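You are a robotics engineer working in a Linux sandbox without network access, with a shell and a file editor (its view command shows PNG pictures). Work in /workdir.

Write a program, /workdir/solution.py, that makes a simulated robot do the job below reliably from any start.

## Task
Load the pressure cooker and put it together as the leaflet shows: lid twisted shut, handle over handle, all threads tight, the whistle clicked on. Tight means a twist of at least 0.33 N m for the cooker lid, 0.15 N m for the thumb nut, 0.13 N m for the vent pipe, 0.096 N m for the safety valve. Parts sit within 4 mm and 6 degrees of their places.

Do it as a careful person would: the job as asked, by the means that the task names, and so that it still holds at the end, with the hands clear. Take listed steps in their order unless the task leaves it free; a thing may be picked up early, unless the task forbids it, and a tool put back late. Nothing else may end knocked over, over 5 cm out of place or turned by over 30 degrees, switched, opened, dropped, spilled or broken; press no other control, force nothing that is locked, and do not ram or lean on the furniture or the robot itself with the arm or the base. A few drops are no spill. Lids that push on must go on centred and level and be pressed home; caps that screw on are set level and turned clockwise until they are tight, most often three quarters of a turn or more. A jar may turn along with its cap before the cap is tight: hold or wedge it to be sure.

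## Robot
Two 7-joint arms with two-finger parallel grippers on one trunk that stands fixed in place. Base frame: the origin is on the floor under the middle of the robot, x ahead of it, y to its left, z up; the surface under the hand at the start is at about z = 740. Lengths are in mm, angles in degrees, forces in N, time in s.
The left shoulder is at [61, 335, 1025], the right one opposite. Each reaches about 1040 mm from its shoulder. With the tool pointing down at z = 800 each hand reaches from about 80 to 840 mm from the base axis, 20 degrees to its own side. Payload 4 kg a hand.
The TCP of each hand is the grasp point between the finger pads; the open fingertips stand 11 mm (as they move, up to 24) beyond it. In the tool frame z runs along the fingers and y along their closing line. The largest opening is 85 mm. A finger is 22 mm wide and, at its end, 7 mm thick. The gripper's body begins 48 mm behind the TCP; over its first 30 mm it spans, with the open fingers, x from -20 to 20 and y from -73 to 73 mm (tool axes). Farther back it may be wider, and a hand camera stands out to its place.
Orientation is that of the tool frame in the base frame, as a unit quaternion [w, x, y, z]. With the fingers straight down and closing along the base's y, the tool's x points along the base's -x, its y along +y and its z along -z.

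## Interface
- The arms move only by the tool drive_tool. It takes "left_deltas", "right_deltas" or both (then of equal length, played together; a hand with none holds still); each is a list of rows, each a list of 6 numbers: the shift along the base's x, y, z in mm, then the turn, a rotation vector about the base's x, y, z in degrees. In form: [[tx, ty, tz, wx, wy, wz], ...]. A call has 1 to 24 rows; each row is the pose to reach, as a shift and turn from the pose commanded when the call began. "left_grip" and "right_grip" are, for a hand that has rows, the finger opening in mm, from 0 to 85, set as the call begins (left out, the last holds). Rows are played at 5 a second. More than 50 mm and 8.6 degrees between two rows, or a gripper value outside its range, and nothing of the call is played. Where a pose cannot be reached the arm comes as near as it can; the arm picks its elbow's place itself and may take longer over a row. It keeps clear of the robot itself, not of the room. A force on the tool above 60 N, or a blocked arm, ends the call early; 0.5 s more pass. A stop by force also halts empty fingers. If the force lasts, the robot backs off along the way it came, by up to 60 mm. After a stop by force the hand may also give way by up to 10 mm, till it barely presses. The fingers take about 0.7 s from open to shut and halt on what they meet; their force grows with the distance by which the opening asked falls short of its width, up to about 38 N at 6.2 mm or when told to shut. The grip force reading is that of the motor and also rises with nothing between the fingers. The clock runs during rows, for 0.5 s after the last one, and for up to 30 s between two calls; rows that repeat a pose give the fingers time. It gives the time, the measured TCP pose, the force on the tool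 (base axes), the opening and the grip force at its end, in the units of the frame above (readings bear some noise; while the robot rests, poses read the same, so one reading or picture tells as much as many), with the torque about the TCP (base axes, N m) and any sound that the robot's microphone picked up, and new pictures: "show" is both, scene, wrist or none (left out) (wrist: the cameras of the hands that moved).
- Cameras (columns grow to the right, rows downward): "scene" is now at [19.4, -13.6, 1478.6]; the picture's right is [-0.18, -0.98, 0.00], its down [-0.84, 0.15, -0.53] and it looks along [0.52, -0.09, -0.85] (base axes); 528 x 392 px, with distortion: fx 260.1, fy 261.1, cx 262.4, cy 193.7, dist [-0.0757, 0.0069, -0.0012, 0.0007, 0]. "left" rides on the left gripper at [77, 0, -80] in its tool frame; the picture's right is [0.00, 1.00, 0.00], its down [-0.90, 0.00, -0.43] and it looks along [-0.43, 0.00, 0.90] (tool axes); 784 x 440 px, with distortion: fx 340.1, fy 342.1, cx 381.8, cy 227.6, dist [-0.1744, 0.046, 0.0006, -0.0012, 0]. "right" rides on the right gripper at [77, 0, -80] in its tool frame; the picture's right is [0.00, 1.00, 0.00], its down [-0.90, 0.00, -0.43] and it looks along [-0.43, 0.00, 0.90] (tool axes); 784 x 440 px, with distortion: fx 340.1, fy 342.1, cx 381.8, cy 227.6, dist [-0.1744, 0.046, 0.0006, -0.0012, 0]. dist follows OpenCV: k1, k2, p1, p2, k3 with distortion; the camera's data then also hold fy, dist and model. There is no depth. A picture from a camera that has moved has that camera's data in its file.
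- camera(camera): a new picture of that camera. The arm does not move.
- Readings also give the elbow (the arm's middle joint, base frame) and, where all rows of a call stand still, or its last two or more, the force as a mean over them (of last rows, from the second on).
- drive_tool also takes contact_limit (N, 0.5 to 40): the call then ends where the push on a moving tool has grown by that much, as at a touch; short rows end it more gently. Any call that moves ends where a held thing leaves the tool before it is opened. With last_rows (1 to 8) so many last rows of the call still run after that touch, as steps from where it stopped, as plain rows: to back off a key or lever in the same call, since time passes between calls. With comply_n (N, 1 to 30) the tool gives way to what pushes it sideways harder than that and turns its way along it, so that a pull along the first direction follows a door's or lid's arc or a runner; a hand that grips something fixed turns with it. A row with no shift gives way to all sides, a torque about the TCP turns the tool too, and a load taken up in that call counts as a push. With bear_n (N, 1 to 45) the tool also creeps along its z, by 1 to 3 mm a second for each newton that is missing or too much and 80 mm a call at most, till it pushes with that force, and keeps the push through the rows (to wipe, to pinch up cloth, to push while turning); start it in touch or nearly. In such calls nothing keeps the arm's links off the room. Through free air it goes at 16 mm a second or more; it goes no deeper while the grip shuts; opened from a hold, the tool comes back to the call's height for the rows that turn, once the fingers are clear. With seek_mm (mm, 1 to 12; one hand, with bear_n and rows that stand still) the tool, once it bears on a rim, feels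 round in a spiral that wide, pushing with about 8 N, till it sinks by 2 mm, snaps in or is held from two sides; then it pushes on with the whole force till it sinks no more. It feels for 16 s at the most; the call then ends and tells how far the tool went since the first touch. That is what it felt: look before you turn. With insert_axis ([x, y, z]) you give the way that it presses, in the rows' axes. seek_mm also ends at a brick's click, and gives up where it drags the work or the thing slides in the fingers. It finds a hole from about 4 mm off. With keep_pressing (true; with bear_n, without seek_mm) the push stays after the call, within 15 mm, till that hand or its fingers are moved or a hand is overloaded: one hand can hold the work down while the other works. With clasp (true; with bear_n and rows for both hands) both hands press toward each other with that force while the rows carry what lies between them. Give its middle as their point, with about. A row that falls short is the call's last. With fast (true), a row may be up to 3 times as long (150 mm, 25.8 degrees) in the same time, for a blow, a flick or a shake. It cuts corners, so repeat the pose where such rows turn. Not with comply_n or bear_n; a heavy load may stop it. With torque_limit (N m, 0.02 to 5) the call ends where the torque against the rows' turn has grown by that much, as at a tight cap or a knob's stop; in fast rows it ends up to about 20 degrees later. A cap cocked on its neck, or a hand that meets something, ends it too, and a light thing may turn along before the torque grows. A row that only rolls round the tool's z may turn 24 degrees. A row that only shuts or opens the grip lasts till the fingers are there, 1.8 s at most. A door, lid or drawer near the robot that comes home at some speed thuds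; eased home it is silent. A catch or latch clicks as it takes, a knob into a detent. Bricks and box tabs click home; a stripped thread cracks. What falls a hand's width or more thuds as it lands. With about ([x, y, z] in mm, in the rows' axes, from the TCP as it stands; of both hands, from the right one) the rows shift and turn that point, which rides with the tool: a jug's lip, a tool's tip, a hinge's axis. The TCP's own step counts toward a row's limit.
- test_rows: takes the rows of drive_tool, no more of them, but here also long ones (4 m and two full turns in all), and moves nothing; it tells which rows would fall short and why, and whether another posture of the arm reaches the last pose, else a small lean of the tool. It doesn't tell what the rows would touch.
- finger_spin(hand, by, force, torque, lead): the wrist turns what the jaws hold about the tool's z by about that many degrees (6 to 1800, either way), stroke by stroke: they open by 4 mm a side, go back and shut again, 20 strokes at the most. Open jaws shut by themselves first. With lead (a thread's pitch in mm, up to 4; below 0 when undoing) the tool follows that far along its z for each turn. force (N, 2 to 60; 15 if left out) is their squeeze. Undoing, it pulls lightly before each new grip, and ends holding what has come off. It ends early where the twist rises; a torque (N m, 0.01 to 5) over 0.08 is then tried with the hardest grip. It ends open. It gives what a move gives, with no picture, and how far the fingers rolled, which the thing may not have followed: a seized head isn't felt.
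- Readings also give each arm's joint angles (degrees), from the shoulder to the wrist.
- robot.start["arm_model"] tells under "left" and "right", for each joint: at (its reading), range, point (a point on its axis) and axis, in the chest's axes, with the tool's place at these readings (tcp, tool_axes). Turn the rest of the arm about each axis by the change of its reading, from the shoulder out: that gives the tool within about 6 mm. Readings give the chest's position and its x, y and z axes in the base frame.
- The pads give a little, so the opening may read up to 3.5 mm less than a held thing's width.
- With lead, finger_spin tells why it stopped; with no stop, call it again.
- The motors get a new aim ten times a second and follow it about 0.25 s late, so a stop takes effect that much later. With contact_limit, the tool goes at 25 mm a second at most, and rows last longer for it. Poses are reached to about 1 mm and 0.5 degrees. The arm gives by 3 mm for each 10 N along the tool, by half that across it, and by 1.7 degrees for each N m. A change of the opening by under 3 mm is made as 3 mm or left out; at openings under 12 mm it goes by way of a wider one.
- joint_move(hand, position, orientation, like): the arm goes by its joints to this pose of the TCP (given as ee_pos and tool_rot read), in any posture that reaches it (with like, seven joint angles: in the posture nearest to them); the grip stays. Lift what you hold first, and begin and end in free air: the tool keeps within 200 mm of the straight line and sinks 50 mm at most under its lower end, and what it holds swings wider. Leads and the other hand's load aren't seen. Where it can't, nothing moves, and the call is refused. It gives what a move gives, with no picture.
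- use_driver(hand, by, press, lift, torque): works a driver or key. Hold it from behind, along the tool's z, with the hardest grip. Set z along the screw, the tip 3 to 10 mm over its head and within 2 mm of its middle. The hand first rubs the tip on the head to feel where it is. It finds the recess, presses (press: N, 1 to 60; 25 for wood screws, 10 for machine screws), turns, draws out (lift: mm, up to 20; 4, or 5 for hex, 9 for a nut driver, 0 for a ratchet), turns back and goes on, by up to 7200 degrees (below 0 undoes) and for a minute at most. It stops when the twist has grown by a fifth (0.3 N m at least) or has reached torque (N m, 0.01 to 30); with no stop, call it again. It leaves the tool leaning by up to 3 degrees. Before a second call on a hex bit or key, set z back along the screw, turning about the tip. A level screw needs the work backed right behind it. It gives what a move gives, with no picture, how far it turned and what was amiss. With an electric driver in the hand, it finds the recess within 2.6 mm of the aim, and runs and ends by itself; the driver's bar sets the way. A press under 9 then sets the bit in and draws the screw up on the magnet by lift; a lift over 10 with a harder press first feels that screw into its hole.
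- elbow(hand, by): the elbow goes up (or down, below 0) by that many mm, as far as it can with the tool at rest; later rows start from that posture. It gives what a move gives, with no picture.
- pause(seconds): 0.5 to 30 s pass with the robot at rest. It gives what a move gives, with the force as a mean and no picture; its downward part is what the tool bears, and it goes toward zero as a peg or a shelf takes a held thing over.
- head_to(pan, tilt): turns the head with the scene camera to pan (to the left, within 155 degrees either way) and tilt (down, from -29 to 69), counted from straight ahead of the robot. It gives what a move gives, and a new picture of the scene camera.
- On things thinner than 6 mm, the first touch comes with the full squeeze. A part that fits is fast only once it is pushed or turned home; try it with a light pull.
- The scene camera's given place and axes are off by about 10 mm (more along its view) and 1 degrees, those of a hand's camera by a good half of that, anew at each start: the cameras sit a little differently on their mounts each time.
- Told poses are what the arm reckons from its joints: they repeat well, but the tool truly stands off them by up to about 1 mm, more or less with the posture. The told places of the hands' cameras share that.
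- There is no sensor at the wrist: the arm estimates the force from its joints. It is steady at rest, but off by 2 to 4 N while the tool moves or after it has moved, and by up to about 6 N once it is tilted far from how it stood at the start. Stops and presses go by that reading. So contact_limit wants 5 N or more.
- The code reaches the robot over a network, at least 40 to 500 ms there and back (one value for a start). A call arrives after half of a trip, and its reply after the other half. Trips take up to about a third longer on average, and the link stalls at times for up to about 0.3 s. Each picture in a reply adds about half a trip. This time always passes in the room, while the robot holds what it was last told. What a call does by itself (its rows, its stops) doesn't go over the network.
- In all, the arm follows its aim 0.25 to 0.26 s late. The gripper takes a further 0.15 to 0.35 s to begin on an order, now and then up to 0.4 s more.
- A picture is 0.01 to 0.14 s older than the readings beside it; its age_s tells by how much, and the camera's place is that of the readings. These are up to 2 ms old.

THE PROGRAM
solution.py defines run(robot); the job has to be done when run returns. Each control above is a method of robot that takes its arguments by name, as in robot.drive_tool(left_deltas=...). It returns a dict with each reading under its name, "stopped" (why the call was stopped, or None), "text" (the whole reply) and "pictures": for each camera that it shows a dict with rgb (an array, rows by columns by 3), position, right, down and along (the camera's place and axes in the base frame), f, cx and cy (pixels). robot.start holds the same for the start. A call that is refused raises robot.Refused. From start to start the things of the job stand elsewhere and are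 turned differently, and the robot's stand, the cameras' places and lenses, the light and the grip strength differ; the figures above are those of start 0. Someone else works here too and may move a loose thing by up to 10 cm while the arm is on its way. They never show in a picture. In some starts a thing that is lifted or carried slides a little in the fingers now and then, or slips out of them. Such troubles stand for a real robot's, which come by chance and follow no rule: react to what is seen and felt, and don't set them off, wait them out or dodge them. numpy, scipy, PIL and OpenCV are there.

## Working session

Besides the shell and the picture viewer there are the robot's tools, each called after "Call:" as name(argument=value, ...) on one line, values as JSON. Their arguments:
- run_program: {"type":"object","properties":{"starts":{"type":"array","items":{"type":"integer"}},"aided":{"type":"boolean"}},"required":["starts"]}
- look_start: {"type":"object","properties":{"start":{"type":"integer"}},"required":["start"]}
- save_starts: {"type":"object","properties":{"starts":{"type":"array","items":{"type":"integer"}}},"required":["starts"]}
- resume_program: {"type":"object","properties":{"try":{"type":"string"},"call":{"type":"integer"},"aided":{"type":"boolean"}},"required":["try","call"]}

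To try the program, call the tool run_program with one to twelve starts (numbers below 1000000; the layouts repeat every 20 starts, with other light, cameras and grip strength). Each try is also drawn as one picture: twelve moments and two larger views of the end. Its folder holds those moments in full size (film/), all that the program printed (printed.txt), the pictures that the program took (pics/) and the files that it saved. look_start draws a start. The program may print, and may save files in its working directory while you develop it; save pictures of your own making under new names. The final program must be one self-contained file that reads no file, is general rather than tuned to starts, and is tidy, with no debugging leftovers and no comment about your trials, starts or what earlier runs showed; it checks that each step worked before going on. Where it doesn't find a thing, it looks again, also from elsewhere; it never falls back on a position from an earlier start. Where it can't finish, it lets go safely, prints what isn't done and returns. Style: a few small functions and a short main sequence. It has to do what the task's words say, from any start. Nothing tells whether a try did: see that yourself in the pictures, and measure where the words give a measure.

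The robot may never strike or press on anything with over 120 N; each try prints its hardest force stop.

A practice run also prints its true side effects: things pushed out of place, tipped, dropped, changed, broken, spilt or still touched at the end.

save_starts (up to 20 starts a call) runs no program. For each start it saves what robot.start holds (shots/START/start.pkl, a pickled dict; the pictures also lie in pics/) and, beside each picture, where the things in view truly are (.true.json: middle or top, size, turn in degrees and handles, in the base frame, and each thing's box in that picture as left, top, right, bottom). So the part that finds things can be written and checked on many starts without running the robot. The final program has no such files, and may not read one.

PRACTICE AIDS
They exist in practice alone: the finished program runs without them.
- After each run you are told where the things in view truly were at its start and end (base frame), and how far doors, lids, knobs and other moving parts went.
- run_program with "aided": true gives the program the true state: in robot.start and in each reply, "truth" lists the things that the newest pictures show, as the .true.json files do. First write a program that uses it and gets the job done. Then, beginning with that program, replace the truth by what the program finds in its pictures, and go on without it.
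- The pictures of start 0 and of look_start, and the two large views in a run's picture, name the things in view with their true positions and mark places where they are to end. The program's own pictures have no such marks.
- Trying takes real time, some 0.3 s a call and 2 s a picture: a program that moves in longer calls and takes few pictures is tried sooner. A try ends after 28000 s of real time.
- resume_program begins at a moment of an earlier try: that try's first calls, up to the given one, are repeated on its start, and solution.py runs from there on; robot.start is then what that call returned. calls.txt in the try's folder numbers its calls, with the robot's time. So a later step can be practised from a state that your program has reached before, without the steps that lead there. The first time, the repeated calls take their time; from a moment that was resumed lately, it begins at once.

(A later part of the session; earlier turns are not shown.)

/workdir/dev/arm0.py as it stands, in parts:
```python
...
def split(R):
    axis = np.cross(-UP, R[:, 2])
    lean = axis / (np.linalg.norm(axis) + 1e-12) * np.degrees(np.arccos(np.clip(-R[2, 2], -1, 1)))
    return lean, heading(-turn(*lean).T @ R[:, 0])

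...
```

Call:
run_program(starts=[1000,1001,1002,1003,1004,1005,1006,1007,1008,1009,1010,1011], aided=false)

```text
start 1000: the program ran to its end; ended at 1359 s after 489 calls; force stops 0; side effects: none; picture: runs/059_start1000/film.png
truly, at the start (base frame, mm): pressure cooker middle [465.0, -88.0, 805.0], turned -88.0 degrees; ring trivet middle [353.0, -303.0, 752.0], turned -91.0 degrees; dal pan middle [512.0, -334.0, 765.0], turned -91.0 degrees; rice pan middle [355.0, -461.0, 765.0], turned -91.0 degrees; pan cover middle [354.0, 150.0, 757.0], turned -86.0 degrees; gasket middle [512.0, -334.0, 755.0], turned -91.0 degrees; lid handle middle [618.0, 110.0, 757.0], turned 104.0 degrees; fibre washer middle [309.0, 351.0, 753.0], turned -86.0 degrees; fibre washer middle [312.0, 299.0, 753.0], turned -86.0 degrees; cooker lid middle [499.0, 274.0, 770.0], turned -176.0 degrees; thumb nut middle [362.0, 351.0, 750.0], turned -86.0 degrees; thumb nut middle [365.0, 299.0, 750.0], turned -86.0 degrees; vent pipe middle [559.0, -494.0, 760.0], turned -91.0 degrees; safety valve middle [331.0, 246.0, 752.0], turned -86.0 degrees; whistle weight middle [484.0, -492.0, 761.0], turned -91.0 degrees; cooker pans tray middle [447.0, -386.0, 746.0], turned -91.0 degrees
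truly, at the end (base frame, mm): pressure cooker middle [468.0, -92.0, 805.0], turned -94.0 degrees; lid handle middle [530.0, -95.0, 894.0], turned -94.0 degrees; fibre washer middle [383.0, -50.0, 887.0], turned -94.0 degrees; fibre washer middle [415.0, -88.0, 897.0], turned -94.0 degrees; cooker lid middle [432.0, -89.0, 883.0], turned -93.0 degrees; thumb nut middle [518.0, -94.0, 907.0], turned 101.0 degrees; thumb nut middle [468.0, -91.0, 907.0], turned 175.0 degrees; safety valve middle [383.0, -50.0, 898.0], turned -174.0 degrees; whistle weight middle [415.0, -88.0, 931.0], turned 17.0 degrees; cooker pans tray middle [447.0, -386.0, 746.0], turned -91.0 degrees; cooker lid tray middle [441.0, 238.0, 746.0], turned -86.0 degrees
the vent pipe was not gripped

start 1001: the program ran to its end; ended at 1313 s after 479 calls; force stops 0; side effects: none; picture: runs/059_start1001/film.png
truly, at the start (base frame, mm): pressure cooker middle [592.0, -19.0, 805.0], turned -91.0 degrees; ring trivet middle [488.0, -202.0, 752.0], turned -91.0 degrees; dal pan middle [648.0, -231.0, 765.0], turned -91.0 degrees; rice pan middle [492.0, -360.0, 765.0], turned -91.0 degrees; pan cover middle [489.0, 234.0, 757.0], turned -93.0 degrees; gasket middle [648.0, -231.0, 755.0], turned -91.0 degrees; lid handle middle [640.0, 189.0, 758.0], turned -93.0 degrees; fibre washer middle [466.0, 438.0, 753.0], turned -93.0 degrees; fibre washer middle [464.0, 386.0, 753.0], turned -93.0 degrees; cooker lid middle [647.0, 341.0, 770.0], turned 177.0 degrees; thumb nut middle [519.0, 433.0, 750.0], turned -93.0 degrees; thumb nut middle [517.0, 381.0, 750.0], turned -93.0 degrees; vent pipe middle [697.0, -390.0, 760.0], turned -91.0 degrees; safety valve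 middle [476.0, 331.0, 752.0], turned -93.0 degrees; whistle weight middle [622.0, -389.0, 761.0], turned -91.0 degrees; cooker pans tray middle [583.0, -283.0, 746.0], turned -91.0 degrees
truly, at the end (base frame, mm): pressure cooker middle [579.0, -10.0, 805.0], turned -97.0 degrees; lid handle middle [641.0, -17.0, 894.0], turned -96.0 degrees; fibre washer middle [495.0, 35.0, 887.0], turned 84.0 degrees; fibre washer middle [526.0, -4.0, 897.0], turned 84.0 degrees; cooker lid middle [543.0, -6.0, 883.0], turned -96.0 degrees; thumb nut middle [579.0, -10.0, 907.0], turned 101.0 degrees; thumb nut middle [629.0, -15.0, 907.0], turned 157.0 degrees; safety valve middle [495.0, 35.0, 898.0], turned -178.0 degrees; whistle weight middle [525.0, -4.0, 931.0], turned -5.0 degrees; cooker lid tray middle [586.0, 311.0, 746.0], turned -93.0 degrees; cooker pans tray middle [583.0, -283.0, 746.0], turned -91.0 degrees

start 1002: the program ran to its end; ended at 1289 s after 465 calls; force stops 0; side effects: none; picture: runs/059_start1002/film.png
truly, at the start (base frame, mm): pressure cooker middle [484.0, 18.0, 805.0], turned -75.0 degrees; ring trivet middle [348.0, -214.0, 752.0], turned -94.0 degrees; dal pan middle [506.0, -252.0, 765.0], turned -94.0 degrees; rice pan middle [343.0, -372.0, 765.0], turned -94.0 degrees; pan cover middle [367.0, 251.0, 757.0], turned -85.0 degrees; gasket middle [506.0, -252.0, 755.0], turned -94.0 degrees; lid handle middle [603.0, 207.0, 758.0], turned 88.0 degrees; fibre washer middle [317.0, 450.0, 753.0], turned -85.0 degrees; fibre washer middle [321.0, 398.0, 753.0], turned -85.0 degrees; cooker lid middle [509.0, 378.0, 770.0], turned -175.0 degrees; thumb nut middle [370.0, 452.0, 750.0], turned -85.0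 degrees; thumb nut middle [374.0, 400.0, 750.0], turned -85.0 degrees; vent pipe middle [546.0, -413.0, 760.0], turned -94.0 degrees; safety valve middle [312.0, 356.0, 752.0], turned 21.0 degrees; whistle weight middle [471.0, -408.0, 761.0], turned -94.0 degrees; cooker pans tray middle [438.0, -300.0, 746.0], turned -94.0 degrees
truly, at the end (base frame, mm): pressure cooker middle [489.0, 16.0, 805.0], turned -81.0 degrees; lid handle middle [549.0, 25.0, 894.0], turned -81.0 degrees; fibre washer middle [436.0, 8.0, 897.0], turned 99.0 degrees; fibre washer middle [396.0, 37.0, 887.0], turned 98.0 degrees; cooker lid middle [453.0, 10.0, 883.0], turned -81.0 degrees; thumb nut middle [538.0, 24.0, 907.0], turned 115.0 degrees; thumb nut middle [489.0, 16.0, 907.0], turned 169.0 degrees; safety valve middle [396.0, 37.0, 898.0], turned -103.0 degrees; whistle weight middle [436.0, 7.0, 931.0], turned 30.0 degrees; cooker lid tray middle [452.0, 341.0, 746.0], turned -85.0 degrees; cooker pans tray middle [438.0, -300.0, 746.0], turned -94.0 degrees

start 1003: the program ran to its end; ended at 1438 s after 499 calls; force stops 0; side effects: none; picture: runs/059_start1003/film.png
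truly, at the start (base frame, mm): pressure cooker middle [610.0, -54.0, 805.0], turned -90.0 degrees; ring trivet middle [500.0, -310.0, 752.0], turned -92.0 degrees; dal pan middle [659.0, -342.0, 765.0], turned -92.0 degrees; rice pan middle [502.0, -468.0, 765.0], turned -92.0 degrees; pan cover middle [491.0, 147.0, 757.0], turned -89.0 degrees; gasket middle [659.0, -342.0, 755.0], turned -92.0 degrees; lid handle middle [644.0, 110.0, 758.0], turned -89.0 degrees; fibre washer middle [457.0, 350.0, 753.0], turned -89.0 degrees; fibre washer middle [457.0, 298.0, 753.0], turned -89.0 degrees; cooker lid middle [643.0, 263.0, 770.0], turned -179.0 degrees; thumb nut middle [510.0, 347.0, 750.0], turned -89.0 degrees; thumb nut middle [510.0, 295.0, 750.0], turned -89.0 degrees; vent pipe middle [706.0, -501.0, 760.0], turned -92.0 degrees; safety valve middle [438.0, 226.0, 752.0], turned 94.0 degrees; whistle weight middle [631.0, -499.0, 761.0], turned -92.0 degrees; cooker pans tray middle [594.0, -393.0, 746.0], turned -92.0 degrees
truly, at the end (base frame, mm): pressure cooker middle [566.0, -28.0, 805.0], turned -98.0 degrees; lid handle middle [627.0, -36.0, 894.0], turned -97.0 degrees; fibre washer middle [513.0, -22.0, 897.0], turned 83.0 degrees; fibre washer middle [485.0, 19.0, 887.0], turned -98.0 degrees; cooker lid middle [531.0, -23.0, 883.0], turned -97.0 degrees; thumb nut middle [616.0, -34.0, 907.0], turned 100.0 degrees; thumb nut middle [567.0, -28.0, 907.0], turned 168.0 degrees; safety valve middle [484.0, 19.0, 898.0], turned -60.0 degrees; whistle weight middle [513.0, -21.0, 931.0], turned 16.0 degrees; cooker pans tray middle [594.0, -393.0, 746.0], turned -92.0 degrees; cooker lid tray middle [583.0, 230.0, 746.0], turned -89.0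 degrees

start 1004: the program ran to its end; ended at 1339 s after 484 calls; force stops 0; side effects: none; picture: runs/059_start1004/film.png
truly, at the start (base frame, mm): pressure cooker middle [499.0, 81.0, 805.0], turned -102.0 degrees; ring trivet middle [386.0, -177.0, 752.0], turned -91.0 degrees; dal pan middle [546.0, -207.0, 765.0], turned -91.0 degrees; rice pan middle [390.0, -335.0, 765.0], turned -91.0 degrees; pan cover middle [393.0, 291.0, 757.0], turned -90.0 degrees; gasket middle [546.0, -207.0, 755.0], turned -91.0 degrees; lid handle middle [546.0, 253.0, 758.0], turned -90.0 degrees; fibre washer middle [361.0, 494.0, 753.0], turned -90.0 degrees; fibre washer middle [361.0, 442.0, 753.0], turned -90.0 degrees; cooker lid middle [546.0, 405.0, 770.0], turned -180.0 degrees; thumb nut middle [414.0, 491.0, 750.0], turned -90.0 degrees; thumb nut middle [414.0, 439.0, 750.0], turned -90.0 degrees; vent pipe middle [595.0, -365.0, 760.0], turned -91.0 degrees; safety valve middle [341.0, 380.0, 752.0], turned 144.0 degrees; whistle weight middle [520.0, -364.0, 761.0], turned -91.0 degrees; cooker lid tray middle [486.0, 373.0, 746.0], turned -90.0 degrees
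truly, at the end (base frame, mm): pressure cooker middle [499.0, 77.0, 805.0], turned -108.0 degrees; lid handle middle [558.0, 60.0, 894.0], turned -107.0 degrees; fibre washer middle [426.0, 138.0, 887.0], turned 73.0 degrees; fibre washer middle [448.0, 94.0, 897.0], turned 73.0 degrees; cooker lid middle [465.0, 88.0, 883.0], turned -107.0 degrees; thumb nut middle [548.0, 63.0, 907.0], turned 86.0 degrees; thumb nut middle [500.0, 78.0, 907.0], turned 132.0 degrees; safety valve middle [426.0, 138.0, 898.0], turned -9.0 degrees; whistle weight middle [448.0, 94.0, 931.0], turned -19.0 degrees; cooker lid tray middle [486.0, 373.0, 746.0], turned -90.0 degrees; cooker pans tray middle [481.0, -259.0, 746.0], turned -91.0 degrees

start 1005: the program ran to its end; ended at 1410 s after 475 calls; force stops 0; side effects: none; picture: runs/059_start1005/film.png
truly, at the start (base frame, mm): pressure cooker middle [484.0, 4.0, 805.0], turned -90.0 degrees; ring trivet middle [337.0, -226.0, 752.0], turned -91.0 degrees; dal pan middle [497.0, -255.0, 765.0], turned -91.0 degrees; rice pan middle [341.0, -384.0, 765.0], turned -91.0 degrees; pan cover middle [350.0, 221.0, 757.0], turned -93.0 degrees; gasket middle [497.0, -255.0, 755.0], turned -91.0 degrees; lid handle middle [501.0, 175.0, 758.0], turned -93.0 degrees; fibre washer middle [328.0, 425.0, 753.0], turned -93.0 degrees; fibre washer middle [325.0, 373.0, 753.0], turned -93.0 degrees; cooker lid middle [508.0, 327.0, 770.0], turned 177.0 degrees; thumb nut middle [380.0, 419.0, 750.0], turned -93.0 degrees; thumb nut middle [378.0, 367.0, 750.0], turned -93.0 degrees; vent pipe middle [546.0, -414.0, 760.0], turned -91.0 degrees; safety valve middle [302.0, 328.0, 752.0], turned 176.0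 degrees; whistle weight middle [471.0, -413.0, 761.0], turned -91.0 degrees; cooker pans tray middle [432.0, -307.0, 746.0], turned -91.0 degrees
truly, at the end (base frame, mm): pressure cooker middle [487.0, 0.0, 805.0], turned -97.0 degrees; lid handle middle [549.0, -5.0, 894.0], turned -96.0 degrees; fibre washer middle [404.0, 46.0, 887.0], turned 89.0 degrees; fibre washer middle [434.0, 6.0, 897.0], turned 84.0 degrees; cooker lid middle [452.0, 4.0, 883.0], turned -96.0 degrees; thumb nut middle [537.0, -5.0, 907.0], turned 151.0 degrees; thumb nut middle [488.0, 1.0, 907.0], turned 162.0 degrees; safety valve middle [404.0, 46.0, 898.0], turned 63.0 degrees; whistle weight middle [434.0, 6.0, 931.0], turned 15.0 degrees; cooker pans tray middle [432.0, -307.0, 746.0], turned -91.0 degrees; cooker lid tray middle [447.0, 298.0, 746.0], turned -93.0 degrees
the thumb nut is not where it was

start 1006: the program ran to its end; ended at 1433 s after 472 calls; force stops 0; side effects: none; picture: runs/059_start1006/film.png
truly, at the start (base frame, mm): pressure cooker middle [506.0, 74.0, 805.0], turned -97.0 degrees; ring trivet middle [402.0, -130.0, 752.0], turned -91.0 degrees; dal pan middle [561.0, -160.0, 765.0], turned -91.0 degrees; rice pan middle [405.0, -288.0, 765.0], turned -91.0 degrees; pan cover middle [396.0, 353.0, 757.0], turned -96.0 degrees; gasket middle [561.0, -160.0, 755.0], turned -91.0 degrees; lid handle middle [545.0, 301.0, 758.0], turned -96.0 degrees; fibre washer middle [384.0, 558.0, 753.0], turned -96.0 degrees; fibre washer middle [379.0, 507.0, 753.0], turned -96.0 degrees; cooker lid middle [559.0, 452.0, 770.0], turned 174.0 degrees; thumb nut middle [436.0, 550.0, 750.0], turned -96.0 degrees; thumb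 nut middle [431.0, 498.0, 750.0], turned -96.0 degrees; vent pipe middle [609.0, -319.0, 760.0], turned -91.0 degrees; safety valve middle [425.0, 436.0, 752.0], turned 25.0 degrees; whistle weight middle [534.0, -318.0, 761.0], turned -91.0 degrees; cooker lid tray middle [497.0, 426.0, 746.0], turned -96.0 degrees
truly, at the end (base frame, mm): pressure cooker middle [509.0, 72.0, 805.0], turned -102.0 degrees; lid handle middle [570.0, 60.0, 894.0], turned -102.0 degrees; fibre washer middle [457.0, 83.0, 897.0], turned 78.0 degrees; fibre washer middle [431.0, 126.0, 887.0], turned 78.0 degrees; cooker lid middle [474.0, 80.0, 883.0], turned -102.0 degrees; thumb nut middle [558.0, 62.0, 907.0], turned 90.0 degrees; thumb nut middle [510.0, 72.0, 907.0], turned 157.0 degrees; safety valve middle [431.0, 126.0, 898.0], turned -63.0 degrees; whistle weight middle [457.0, 83.0, 931.0], turned -13.0 degrees; cooker lid tray middle [497.0, 426.0, 746.0], turned -96.0 degrees; cooker pans tray middle [496.0, -212.0, 746.0], turned -91.0 degrees
the thumb nut was not gripped

start 1007: the program ran to its end; ended at 1486 s after 492 calls; force stops 0; side effects: none; picture: runs/059_start1007/film.png
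truly, at the start (base frame, mm): pressure cooker middle [563.0, -78.0, 805.0], turned -94.0 degrees; ring trivet middle [435.0, -312.0, 752.0], turned -87.0 degrees; dal pan middle [596.0, -332.0, 765.0], turned -87.0 degrees; rice pan middle [448.0, -470.0, 765.0], turned -87.0 degrees; pan cover middle [439.0, 130.0, 757.0], turned -95.0 degrees; gasket middle [596.0, -332.0, 755.0], turned -87.0 degrees; lid handle middle [705.0, 59.0, 756.0], turned 83.0 degrees; fibre washer middle [426.0, 335.0, 753.0], turned -95.0 degrees; fibre washer middle [421.0, 283.0, 753.0], turned -95.0 degrees; cooker lid middle [602.0, 230.0, 770.0], turned 175.0 degrees; thumb nut middle [478.0, 327.0, 750.0], turned -95.0 degrees; thumb nut middle [473.0, 275.0, 750.0], turned -95.0 degrees; vent pipe middle [654.0, -488.0, 760.0], turned -87.0 degrees; safety valve middle [469.0, 229.0, 752.0], turned -118.0 degrees; whistle weight middle [579.0, -491.0, 761.0], turned -87.0 degrees; cooker lid tray middle [539.0, 203.0, 746.0], turned -95.0 degrees
truly, at the end (base frame, mm): pressure cooker middle [538.0, -62.0, 805.0], turned -100.0 degrees; lid handle middle [599.0, -72.0, 894.0], turned -100.0 degrees; fibre washer middle [458.0, -12.0, 887.0], turned 80.0 degrees; fibre washer middle [486.0, -52.0, 897.0], turned -100.0 degrees; cooker lid middle [503.0, -56.0, 883.0], turned -100.0 degrees; thumb nut middle [588.0, -70.0, 907.0], turned 95.0 degrees; thumb nut middle [538.0, -62.0, 907.0], turned -174.0 degrees; vent pipe middle [485.0, -53.0, 915.0], turned -9.0 degrees; safety valve middle [458.0, -12.0, 898.0], turned 179.0 degrees; whistle weight middle [485.0, -53.0, 931.0], turned 10.0 degrees; cooker pans tray middle [534.0, -388.0, 746.0], turned -87.0 degrees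; cooker lid tray middle [539.0, 203.0, 746.0], turned -95.0 degrees

start 1008: the program ran to its end; ended at 1328 s after 450 calls; force stops 0; side effects: none; picture: runs/059_start1008/film.png
truly, at the start (base frame, mm): pressure cooker middle [583.0, 6.0, 805.0], turned -105.0 degrees; ring trivet middle [437.0, -223.0, 752.0], turned -91.0 degrees; dal pan middle [596.0, -254.0, 765.0], turned -91.0 degrees; rice pan middle [440.0, -381.0, 765.0], turned -91.0 degrees; pan cover middle [434.0, 239.0, 757.0], turned -90.0 degrees; gasket middle [596.0, -254.0, 755.0], turned -91.0 degrees; lid handle middle [587.0, 200.0, 758.0], turned -90.0 degrees; fibre washer middle [403.0, 442.0, 753.0], turned -90.0 degrees; fibre washer middle [403.0, 390.0, 753.0], turned -90.0 degrees; cooker lid middle [588.0, 352.0, 770.0], turned 180.0 degrees; thumb nut middle [456.0, 438.0, 750.0], turned -90.0 degrees; thumb nut middle [456.0, 386.0, 750.0], turned -90.0 degrees; vent pipe middle [644.0, -413.0, 760.0], turned -91.0 degrees; safety valve middle [454.0, 324.0, 752.0], turned 178.0 degrees; whistle weight middle [569.0, -411.0, 761.0], turned -91.0 degrees; cooker pans tray middle [531.0, -305.0, 746.0], turned -91.0 degrees
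truly, at the end (base frame, mm): pressure cooker middle [582.0, 6.0, 805.0], turned -109.0 degrees; lid handle middle [641.0, -13.0, 894.0], turned -109.0 degrees; fibre washer middle [511.0, 69.0, 887.0], turned 72.0 degrees; fibre washer middle [531.0, 24.0, 897.0], turned 71.0 degrees; cooker lid middle [549.0, 18.0, 883.0], turned -109.0 degrees; thumb nut middle [630.0, -10.0, 907.0], turned 86.0 degrees; thumb nut middle [583.0, 6.0, 907.0], turned 145.0 degrees; vent pipe middle [532.0, 24.0, 915.0], turned -18.0 degrees; safety valve middle [511.0, 69.0, 898.0], turned 49.0 degrees; whistle weight middle [532.0, 24.0, 931.0], turned 3.0 degrees; cooker lid tray middle [527.0, 320.0, 746.0], turned -90.0 degrees; cooker pans tray middle [531.0, -305.0, 746.0], turned -91.0 degrees

start 1009: the program ran to its end; ended at 1397 s after 449 calls; force stops 0; side effects: none; picture: runs/059_start1009/film.png
truly, at the start (base frame, mm): pressure cooker middle [589.0, 100.0, 805.0], turned -98.0 degrees; ring trivet middle [496.0, -103.0, 752.0], turned -89.0 degrees; dal pan middle [657.0, -128.0, 765.0], turned -89.0 degrees; rice pan middle [505.0, -261.0, 765.0], turned -89.0 degrees; pan cover middle [504.0, 329.0, 757.0], turned -88.0 degrees; gasket middle [657.0, -128.0, 755.0], turned -89.0 degrees; lid handle middle [658.0, 295.0, 758.0], turned -88.0 degrees; fibre washer middle [466.0, 531.0, 753.0], turned -88.0 degrees; fibre washer middle [468.0, 479.0, 753.0], turned -88.0 degrees; cooker lid middle [654.0, 447.0, 770.0], turned -178.0 degrees; thumb nut middle [519.0, 529.0, 750.0], turned -88.0 degrees; thumb nut middle [521.0, 477.0, 750.0], turned -88.0 degrees; vent pipe middle [710.0, -285.0, 760.0], turned -89.0 degrees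; safety valve middle [502.0, 424.0, 752.0], turned 173.0 degrees; whistle weight middle [635.0, -286.0, 761.0], turned -89.0 degrees; cooker pans tray middle [593.0, -181.0, 746.0], turned -89.0 degrees
truly, at the end (base frame, mm): pressure cooker middle [591.0, 98.0, 805.0], turned -104.0 degrees; lid handle middle [652.0, 84.0, 894.0], turned -103.0 degrees; fibre washer middle [539.0, 111.0, 897.0], turned 76.0 degrees; fibre washer middle [514.0, 154.0, 887.0], turned 76.0 degrees; cooker lid middle [556.0, 107.0, 883.0], turned -104.0 degrees; thumb nut middle [640.0, 87.0, 907.0], turned 95.0 degrees; thumb nut middle [591.0, 98.0, 907.0], turned 136.0 degrees; vent pipe middle [539.0, 111.0, 915.0], turned -12.0 degrees; safety valve middle [514.0, 154.0, 898.0], turned 55.0 degrees; whistle weight middle [539.0, 111.0, 931.0], turned -13.0 degrees; cooker lid tray middle [595.0, 413.0, 746.0], turned -88.0 degrees; cooker pans tray middle [593.0, -182.0, 746.0], turned -89.0 degrees

start 1010: the program ran to its end; ended at 1341 s after 480 calls; force stops 0; side effects: none; picture: runs/059_start1010/film.png
truly, at the start (base frame, mm): pressure cooker middle [632.0, 143.0, 805.0], turned -86.0 degrees; ring trivet middle [502.0, -108.0, 752.0], turned -95.0 degrees; dal pan middle [659.0, -149.0, 765.0], turned -95.0 degrees; rice pan middle [493.0, -265.0, 765.0], turned -95.0 degrees; pan cover middle [501.0, 344.0, 757.0], turned -94.0 degrees; gasket middle [659.0, -149.0, 755.0], turned -95.0 degrees; lid handle middle [651.0, 297.0, 758.0], turned -94.0 degrees; fibre washer middle [482.0, 549.0, 753.0], turned -94.0 degrees; fibre washer middle [478.0, 497.0, 753.0], turned -94.0 degrees; cooker lid middle [661.0, 448.0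, 770.0], turned 176.0 degrees; thumb nut middle [534.0, 542.0, 750.0], turned -94.0 degrees; thumb nut middle [531.0, 491.0, 750.0], turned -94.0 degrees; vent pipe middle [695.0, -311.0, 760.0], turned -95.0 degrees; safety valve middle [538.0, 426.0, 752.0], turned -44.0 degrees; whistle weight middle [620.0, -304.0, 761.0], turned -95.0 degrees; cooker pans tray middle [590.0, -196.0, 746.0], turned -95.0 degrees
truly, at the end (base frame, mm): pressure cooker middle [605.0, 121.0, 805.0], turned -90.0 degrees; lid handle middle [667.0, 122.0, 894.0], turned -89.0 degrees; fibre washer middle [517.0, 157.0, 887.0], turned 90.0 degrees; fibre washer middle [551.0, 121.0, 897.0], turned 90.0 degrees; cooker lid middle [569.0, 122.0, 883.0], turned -90.0 degrees; thumb nut middle [655.0, 122.0, 907.0], turned 107.0 degrees; thumb nut middle [605.0, 122.0, 907.0], turned 148.0 degrees; safety valve middle [517.0, 157.0, 898.0], turned -111.0 degrees; whistle weight middle [551.0, 122.0, 931.0], turned -6.0 degrees; cooker lid tray middle [599.0, 420.0, 746.0], turned -94.0 degrees; cooker pans tray middle [590.0, -196.0, 746.0], turned -95.0 degrees

start 1011: the program ran to its end; ended at 1326 s after 470 calls; force stops 0; side effects: none; picture: runs/059_start1011/film.png
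truly, at the start (base frame, mm): pressure cooker middle [588.0, -120.0, 805.0], turned -93.0 degrees; ring trivet middle [448.0, -358.0, 752.0], turned -87.0 degrees; dal pan middle [609.0, -378.0, 765.0], turned -87.0 degrees; rice pan middle [461.0, -516.0, 765.0], turned -87.0 degrees; pan cover middle [453.0, 165.0, 757.0], turned -88.0 degrees; gasket middle [609.0, -378.0, 755.0], turned -87.0 degrees; lid handle middle [671.0, 105.0, 758.0], turned -92.0 degrees; fibre washer middle [415.0, 367.0, 753.0], turned -88.0 degrees; fibre washer middle [417.0, 315.0, 753.0], turned -88.0 degrees; cooker lid middle [603.0, 284.0, 770.0], turned -178.0 degrees; thumb nut middle [468.0, 366.0, 750.0], turned -88.0 degrees; thumb nut middle [470.0, 314.0, 750.0], turned -88.0 degrees; vent pipe middle [667.0, -534.0, 760.0], turned -87.0 degrees; safety valve middle [466.0, 255.0, 752.0], turned 135.0 degrees; whistle weight middle [592.0, -537.0, 761.0], turned -87.0 degrees; cooker lid tray middle [544.0, 250.0, 746.0], turned -88.0 degrees
truly, at the end (base frame, mm): pressure cooker middle [527.0, -74.0, 805.0], turned -99.0 degrees; lid handle middle [588.0, -84.0, 894.0], turned -99.0 degrees; fibre washer middle [475.0, -66.0, 897.0], turned 82.0 degrees; fibre washer middle [446.0, -25.0, 887.0], turned -98.0 degrees; cooker lid middle [492.0, -69.0, 883.0], turned -99.0 degrees; thumb nut middle [577.0, -82.0, 907.0], turned 97.0 degrees; thumb nut middle [527.0, -74.0, 907.0], turned 161.0 degrees; safety valve middle [446.0, -25.0, 898.0], turned 59.0 degrees; whistle weight middle [474.0, -66.0, 931.0], turned 11.0 degrees; cooker pans tray middle [548.0, -434.0, 746.0], turned -87.0 degrees; cooker lid tray middle [544.0, 250.0, 746.0], turned -88.0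 degrees
```

```bash
cd /workdir/runs; ls 059_start1000 059_start1000/film; ls 059_start1000/pics | wc -l; head -30 059_start1000/calls.txt; grep -c . 059_start1000/calls.txt; grep -n "finger_spin" 059_start1000/calls.txt | head -30; cat 059_start1000/printed.txt
```

```text
059_start1000:
calls.txt
film
film.png
pics
printed.txt
solution.py

059_start1000/film:
00_0s.png
01_47s.png
02_66s.png
03_114s.png
04_148s.png
05_207s.png
06_259s.png
07_368s.png
08_598s.png
09_945s.png
10_1162s.png
11_1359s.png
192
1 3.6 s drive_tool
2 14.9 s joint_move
3 15.6 s drive_tool
4 16.8 s head_to
5 21.3 s drive_tool
6 21.3 s camera
7 23.2 s drive_tool
8 23.2 s camera
9 25.9 s drive_tool
10 25.9 s camera
11 28.8 s drive_tool
12 28.8 s camera
13 31.4 s drive_tool
14 31.5 s camera
15 33.6 s drive_tool
16 33.7 s camera
17 38.9 s drive_tool
18 39.0 s camera
19 46.5 s drive_tool
20 46.6 s camera
21 53.1 s drive_tool
22 54.2 s head_to
23 58.3 s drive_tool
24 58.4 s camera
25 60.2 s drive_tool
26 60.2 s camera
27 62.9 s drive_tool
28 62.9 s camera
29 65.8 s drive_tool
30 65.8 s camera
489
245:245 434.0 s finger_spin
247:247 502.4 s finger_spin
249:249 567.6 s finger_spin
251:251 591.2 s finger_spin
253:253 597.1 s finger_spin
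255:255 603.0 s finger_spin
257:257 616.3 s finger_spin
286:286 717.5 s finger_spin
288:288 785.2 s finger_spin
290:290 851.1 s finger_spin
292:292 857.3 s finger_spin
294:294 871.4 s finger_spin
372:372 1046.9 s finger_spin
374:374 1084.8 s finger_spin
376:376 1099.0 s finger_spin
436:436 1244.5 s finger_spin
438:438 1284.4 s finger_spin
440:440 1297.8 s finger_spin
the vent pipe was not gripped
```

View /workdir/runs/059_start1000/film.png

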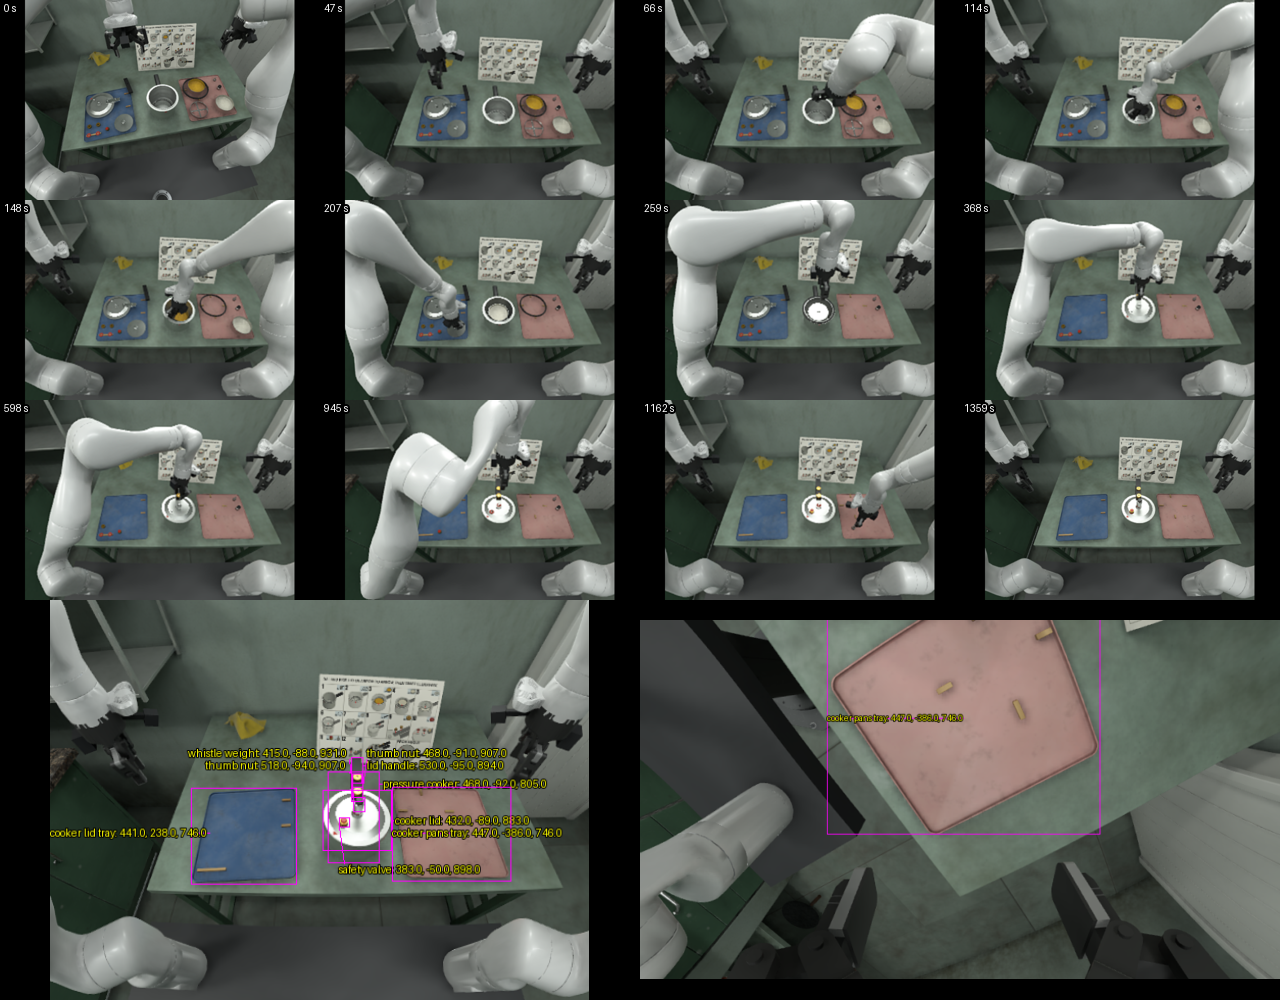

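```bash
cd /workdir/runs; ls 059_start1000/pics | sed -n '1,12p;185,192p'; cat > /tmp/mo.py <<'EOF'
import sys, glob, cv2, numpy as np
ims = []
for d in sorted(glob.glob('/workdir/runs/%s_start*' % sys.argv[1])):
    f = sorted(glob.glob(d + '/pics/*_right.png'))[-1]
    im = cv2.imread(f)[20:400, 150:620].copy()
    im = cv2.resize(im, (400, 324), interpolation=cv2.INTER_AREA)
    cv2.putText(im, d.split('start')[-1], (4, 18), 0, .6, (0, 255, 255), 2)
    ims.append(im)
while len(ims) % 4: ims.append(0 * ims[0])
cv2.imwrite('/tmp/mo.png', np.vstack([np.hstack(ims[i:i + 4]) for i in range(0, len(ims), 4)]))
EOF
python3 /tmp/mo.py 059
```

```text
000_left.json
000_left.png
000_right.json
000_right.png
000_scene.json
000_scene.png
005_scene.json
005_scene.png
007_left.json
007_left.png
010_left.json
010_left.png
498_right.json
498_right.png
506_right.json
506_right.png
508_right.json
508_right.png
534_right.json
534_right.png
```

View /tmp/mo.png

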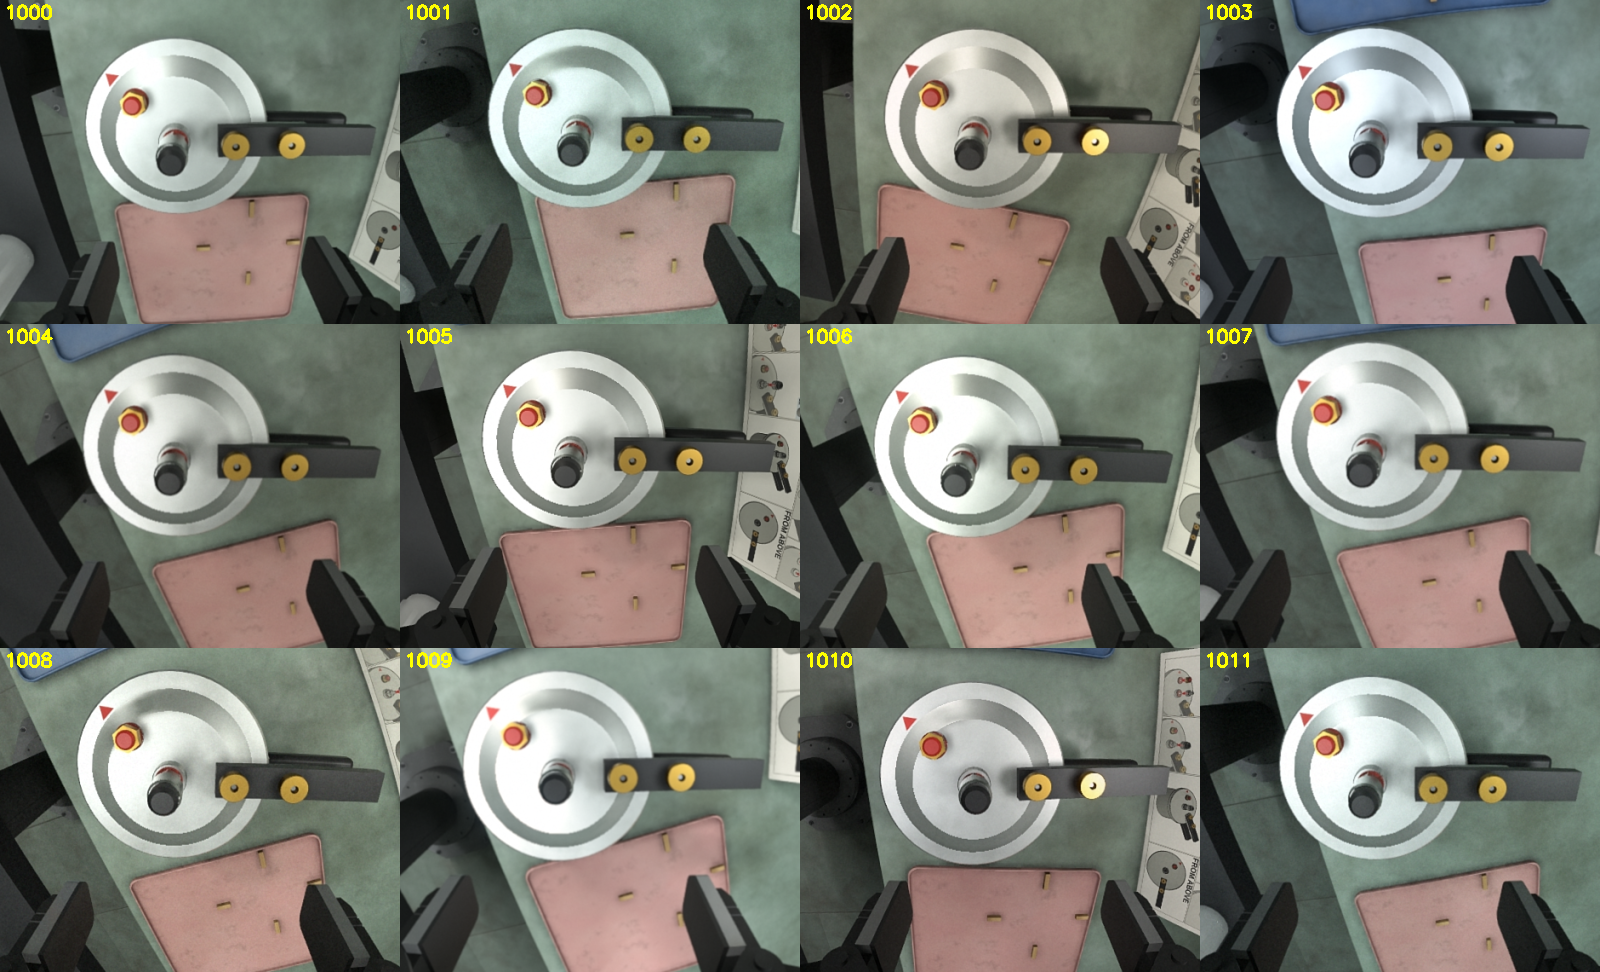

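```bash
cat > /tmp/mo2.py <<'EOF'
import sys, glob, cv2, numpy as np, os
ims = []
for d in sorted(glob.glob('/workdir/runs/%s_start*' % sys.argv[1])):
    fs = sorted(glob.glob(d + '/pics/*_right.png'))
    n = np.array([int(os.path.basename(f).split('_')[0]) for f in fs])
    f = fs[np.diff(n).argmax()]
    im = cv2.imread(f)[20:400, 150:620].copy()
    im = cv2.resize(im, (400, 324), interpolation=cv2.INTER_AREA)
    cv2.putText(im, d.split('start')[-1], (4, 18), 0, .6, (0, 255, 255), 2)
    ims.append(im)
while len(ims) % 4: ims.append(0 * ims[0])
cv2.imwrite('/tmp/mo2.png', np.vstack([np.hstack(ims[i:i + 4]) for i in range(0, len(ims), 4)]))
EOF
python3 /tmp/mo2.py 059; cd /workdir/runs; for d in 059_*; do echo "$d: $(cat $d/printed.txt | tr '\n' ';')"; done
```

```text
059_start1000: the vent pipe was not gripped;
059_start1001: 
059_start1002: 
059_start1003: 
059_start1004: 
059_start1005: the thumb nut is not where it was;
059_start1006: the thumb nut was not gripped;
059_start1007: 
059_start1008: 
059_start1009: 
059_start1010: 
059_start1011: 
```

View /tmp/mo2.png

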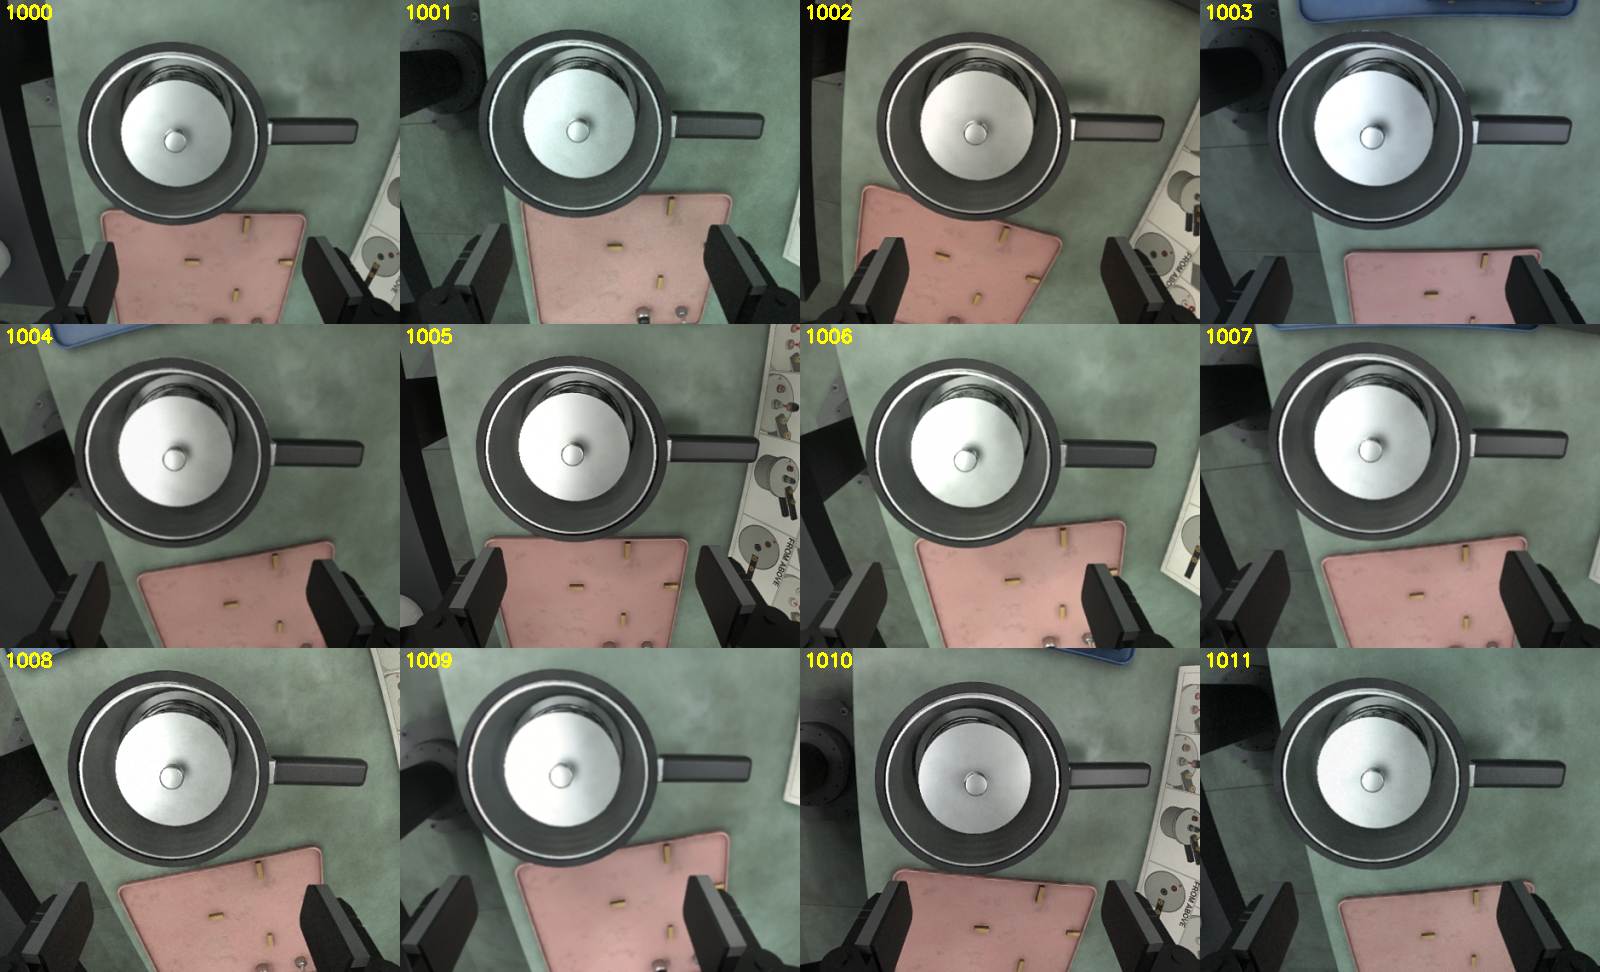

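```bash
cd /workdir/runs; ls 059_start1000/pics/*.png | xargs -n1 basename | tr '\n' ' ' | tail -c 420; echo; ls 059_start1005/pics/*.png | xargs -n1 basename | tr '\n' ' ' | cut -c 780-1250; echo;  ls 059_start1006/pics/*.png | xargs -n1 basename | tr '\n' ' ' | cut -c 780-1250; echo; for s in 1005 1006; do grep -n "finger_spin\|camera" 059_start$s/calls.txt | awk '$1+0>205 && $1+0<330 {printf "%s:%s ", $1+0, substr($4,1,3)}'; echo; done
```

```text
g 313_left.png 315_left.png 342_left.png 344_left.png 351_left.png 354_left.png 367_left.png 369_left.png 371_left.png 379_left.png 381_left.png 393_left.png 395_left.png 397_left.png 405_left.png 407_left.png 429_right.png 431_right.png 442_right.png 444_right.png 446_right.png 448_right.png 460_right.png 463_right.png 471_right.png 473_right.png 496_right.png 498_right.png 506_right.png 508_right.png 534_right.png 
ft.png 259_left.png 262_left.png 264_left.png 272_left.png 274_left.png 300_left.png 302_left.png 309_left.png 311_left.png 313_left.png 315_left.png 323_left.png 325_left.png 353_left.png 355_left.png 365_left.png 367_left.png 380_left.png 382_left.png 384_left.png 393_left.png 395_left.png 402_left.png 410_left.png 412_left.png 414_left.png 426_left.png 428_left.png 435_left.png 437_left.png 458_right.png 460_right.png 469_right.png 471_right.png 477_right.png 494_

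ft.png 260_left.png 262_left.png 264_left.png 277_left.png 279_left.png 281_left.png 283_left.png 292_left.png 294_left.png 317_left.png 319_left.png 329_left.png 331_left.png 358_left.png 360_left.png 370_left.png 372_left.png 383_left.png 385_left.png 387_left.png 396_left.png 398_left.png 417_left.png 419_left.png 421_left.png 429_left.png 431_left.png 454_right.png 456_right.png 464_right.png 466_right.png 486_right.png 488_right.png 495_right.png 497_right.png 5

213:cam 215:cam 223:cam 225:cam 227:cam 235:cam 237:cam 247:fin 249:fin 251:fin 253:fin 259:cam 261:cam 267:cam 269:cam 271:cam 273:cam 281:cam 283:cam 293:fin 295:fin 297:fin 299:fin 301:fin 307:cam 309:cam 318:cam 320:cam 
206:cam 213:cam 215:cam 221:cam 223:cam 225:cam 237:cam 239:cam 241:cam 243:cam 251:cam 253:cam 261:fin 263:fin 265:fin 267:fin 273:cam 275:cam 284:cam 286:cam 296:fin 298:fin 300:fin 302:fin 304:fin 310:cam 312:cam 321:cam 323:cam 
```

```bash
cat > /tmp/mo3.py <<'EOF'
import cv2, numpy as np
rows = [('1000', ['429_right', '431_right', '442_right', '444_right']), ('1005', ['300_left', '302_left', '309_left', '311_left']), ('1006', ['262_left', '264_left', '277_left', '279_left'])]
out = []
for s, fs in rows:
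    r = []
    for f in fs:
        im = cv2.resize(cv2.imread(f'/workdir/runs/059_start{s}/pics/{f}.png'), (392, 220), interpolation=cv2.INTER_AREA)
        cv2.putText(im, s + ' ' + f, (4, 18), 0, .5, (0, 255, 255), 1); r.append(im)
    out.append(np.hstack(r))
cv2.imwrite('/tmp/mo3.png', np.vstack(out))
EOF
python3 /tmp/mo3.py
```

```text
(no output)
```

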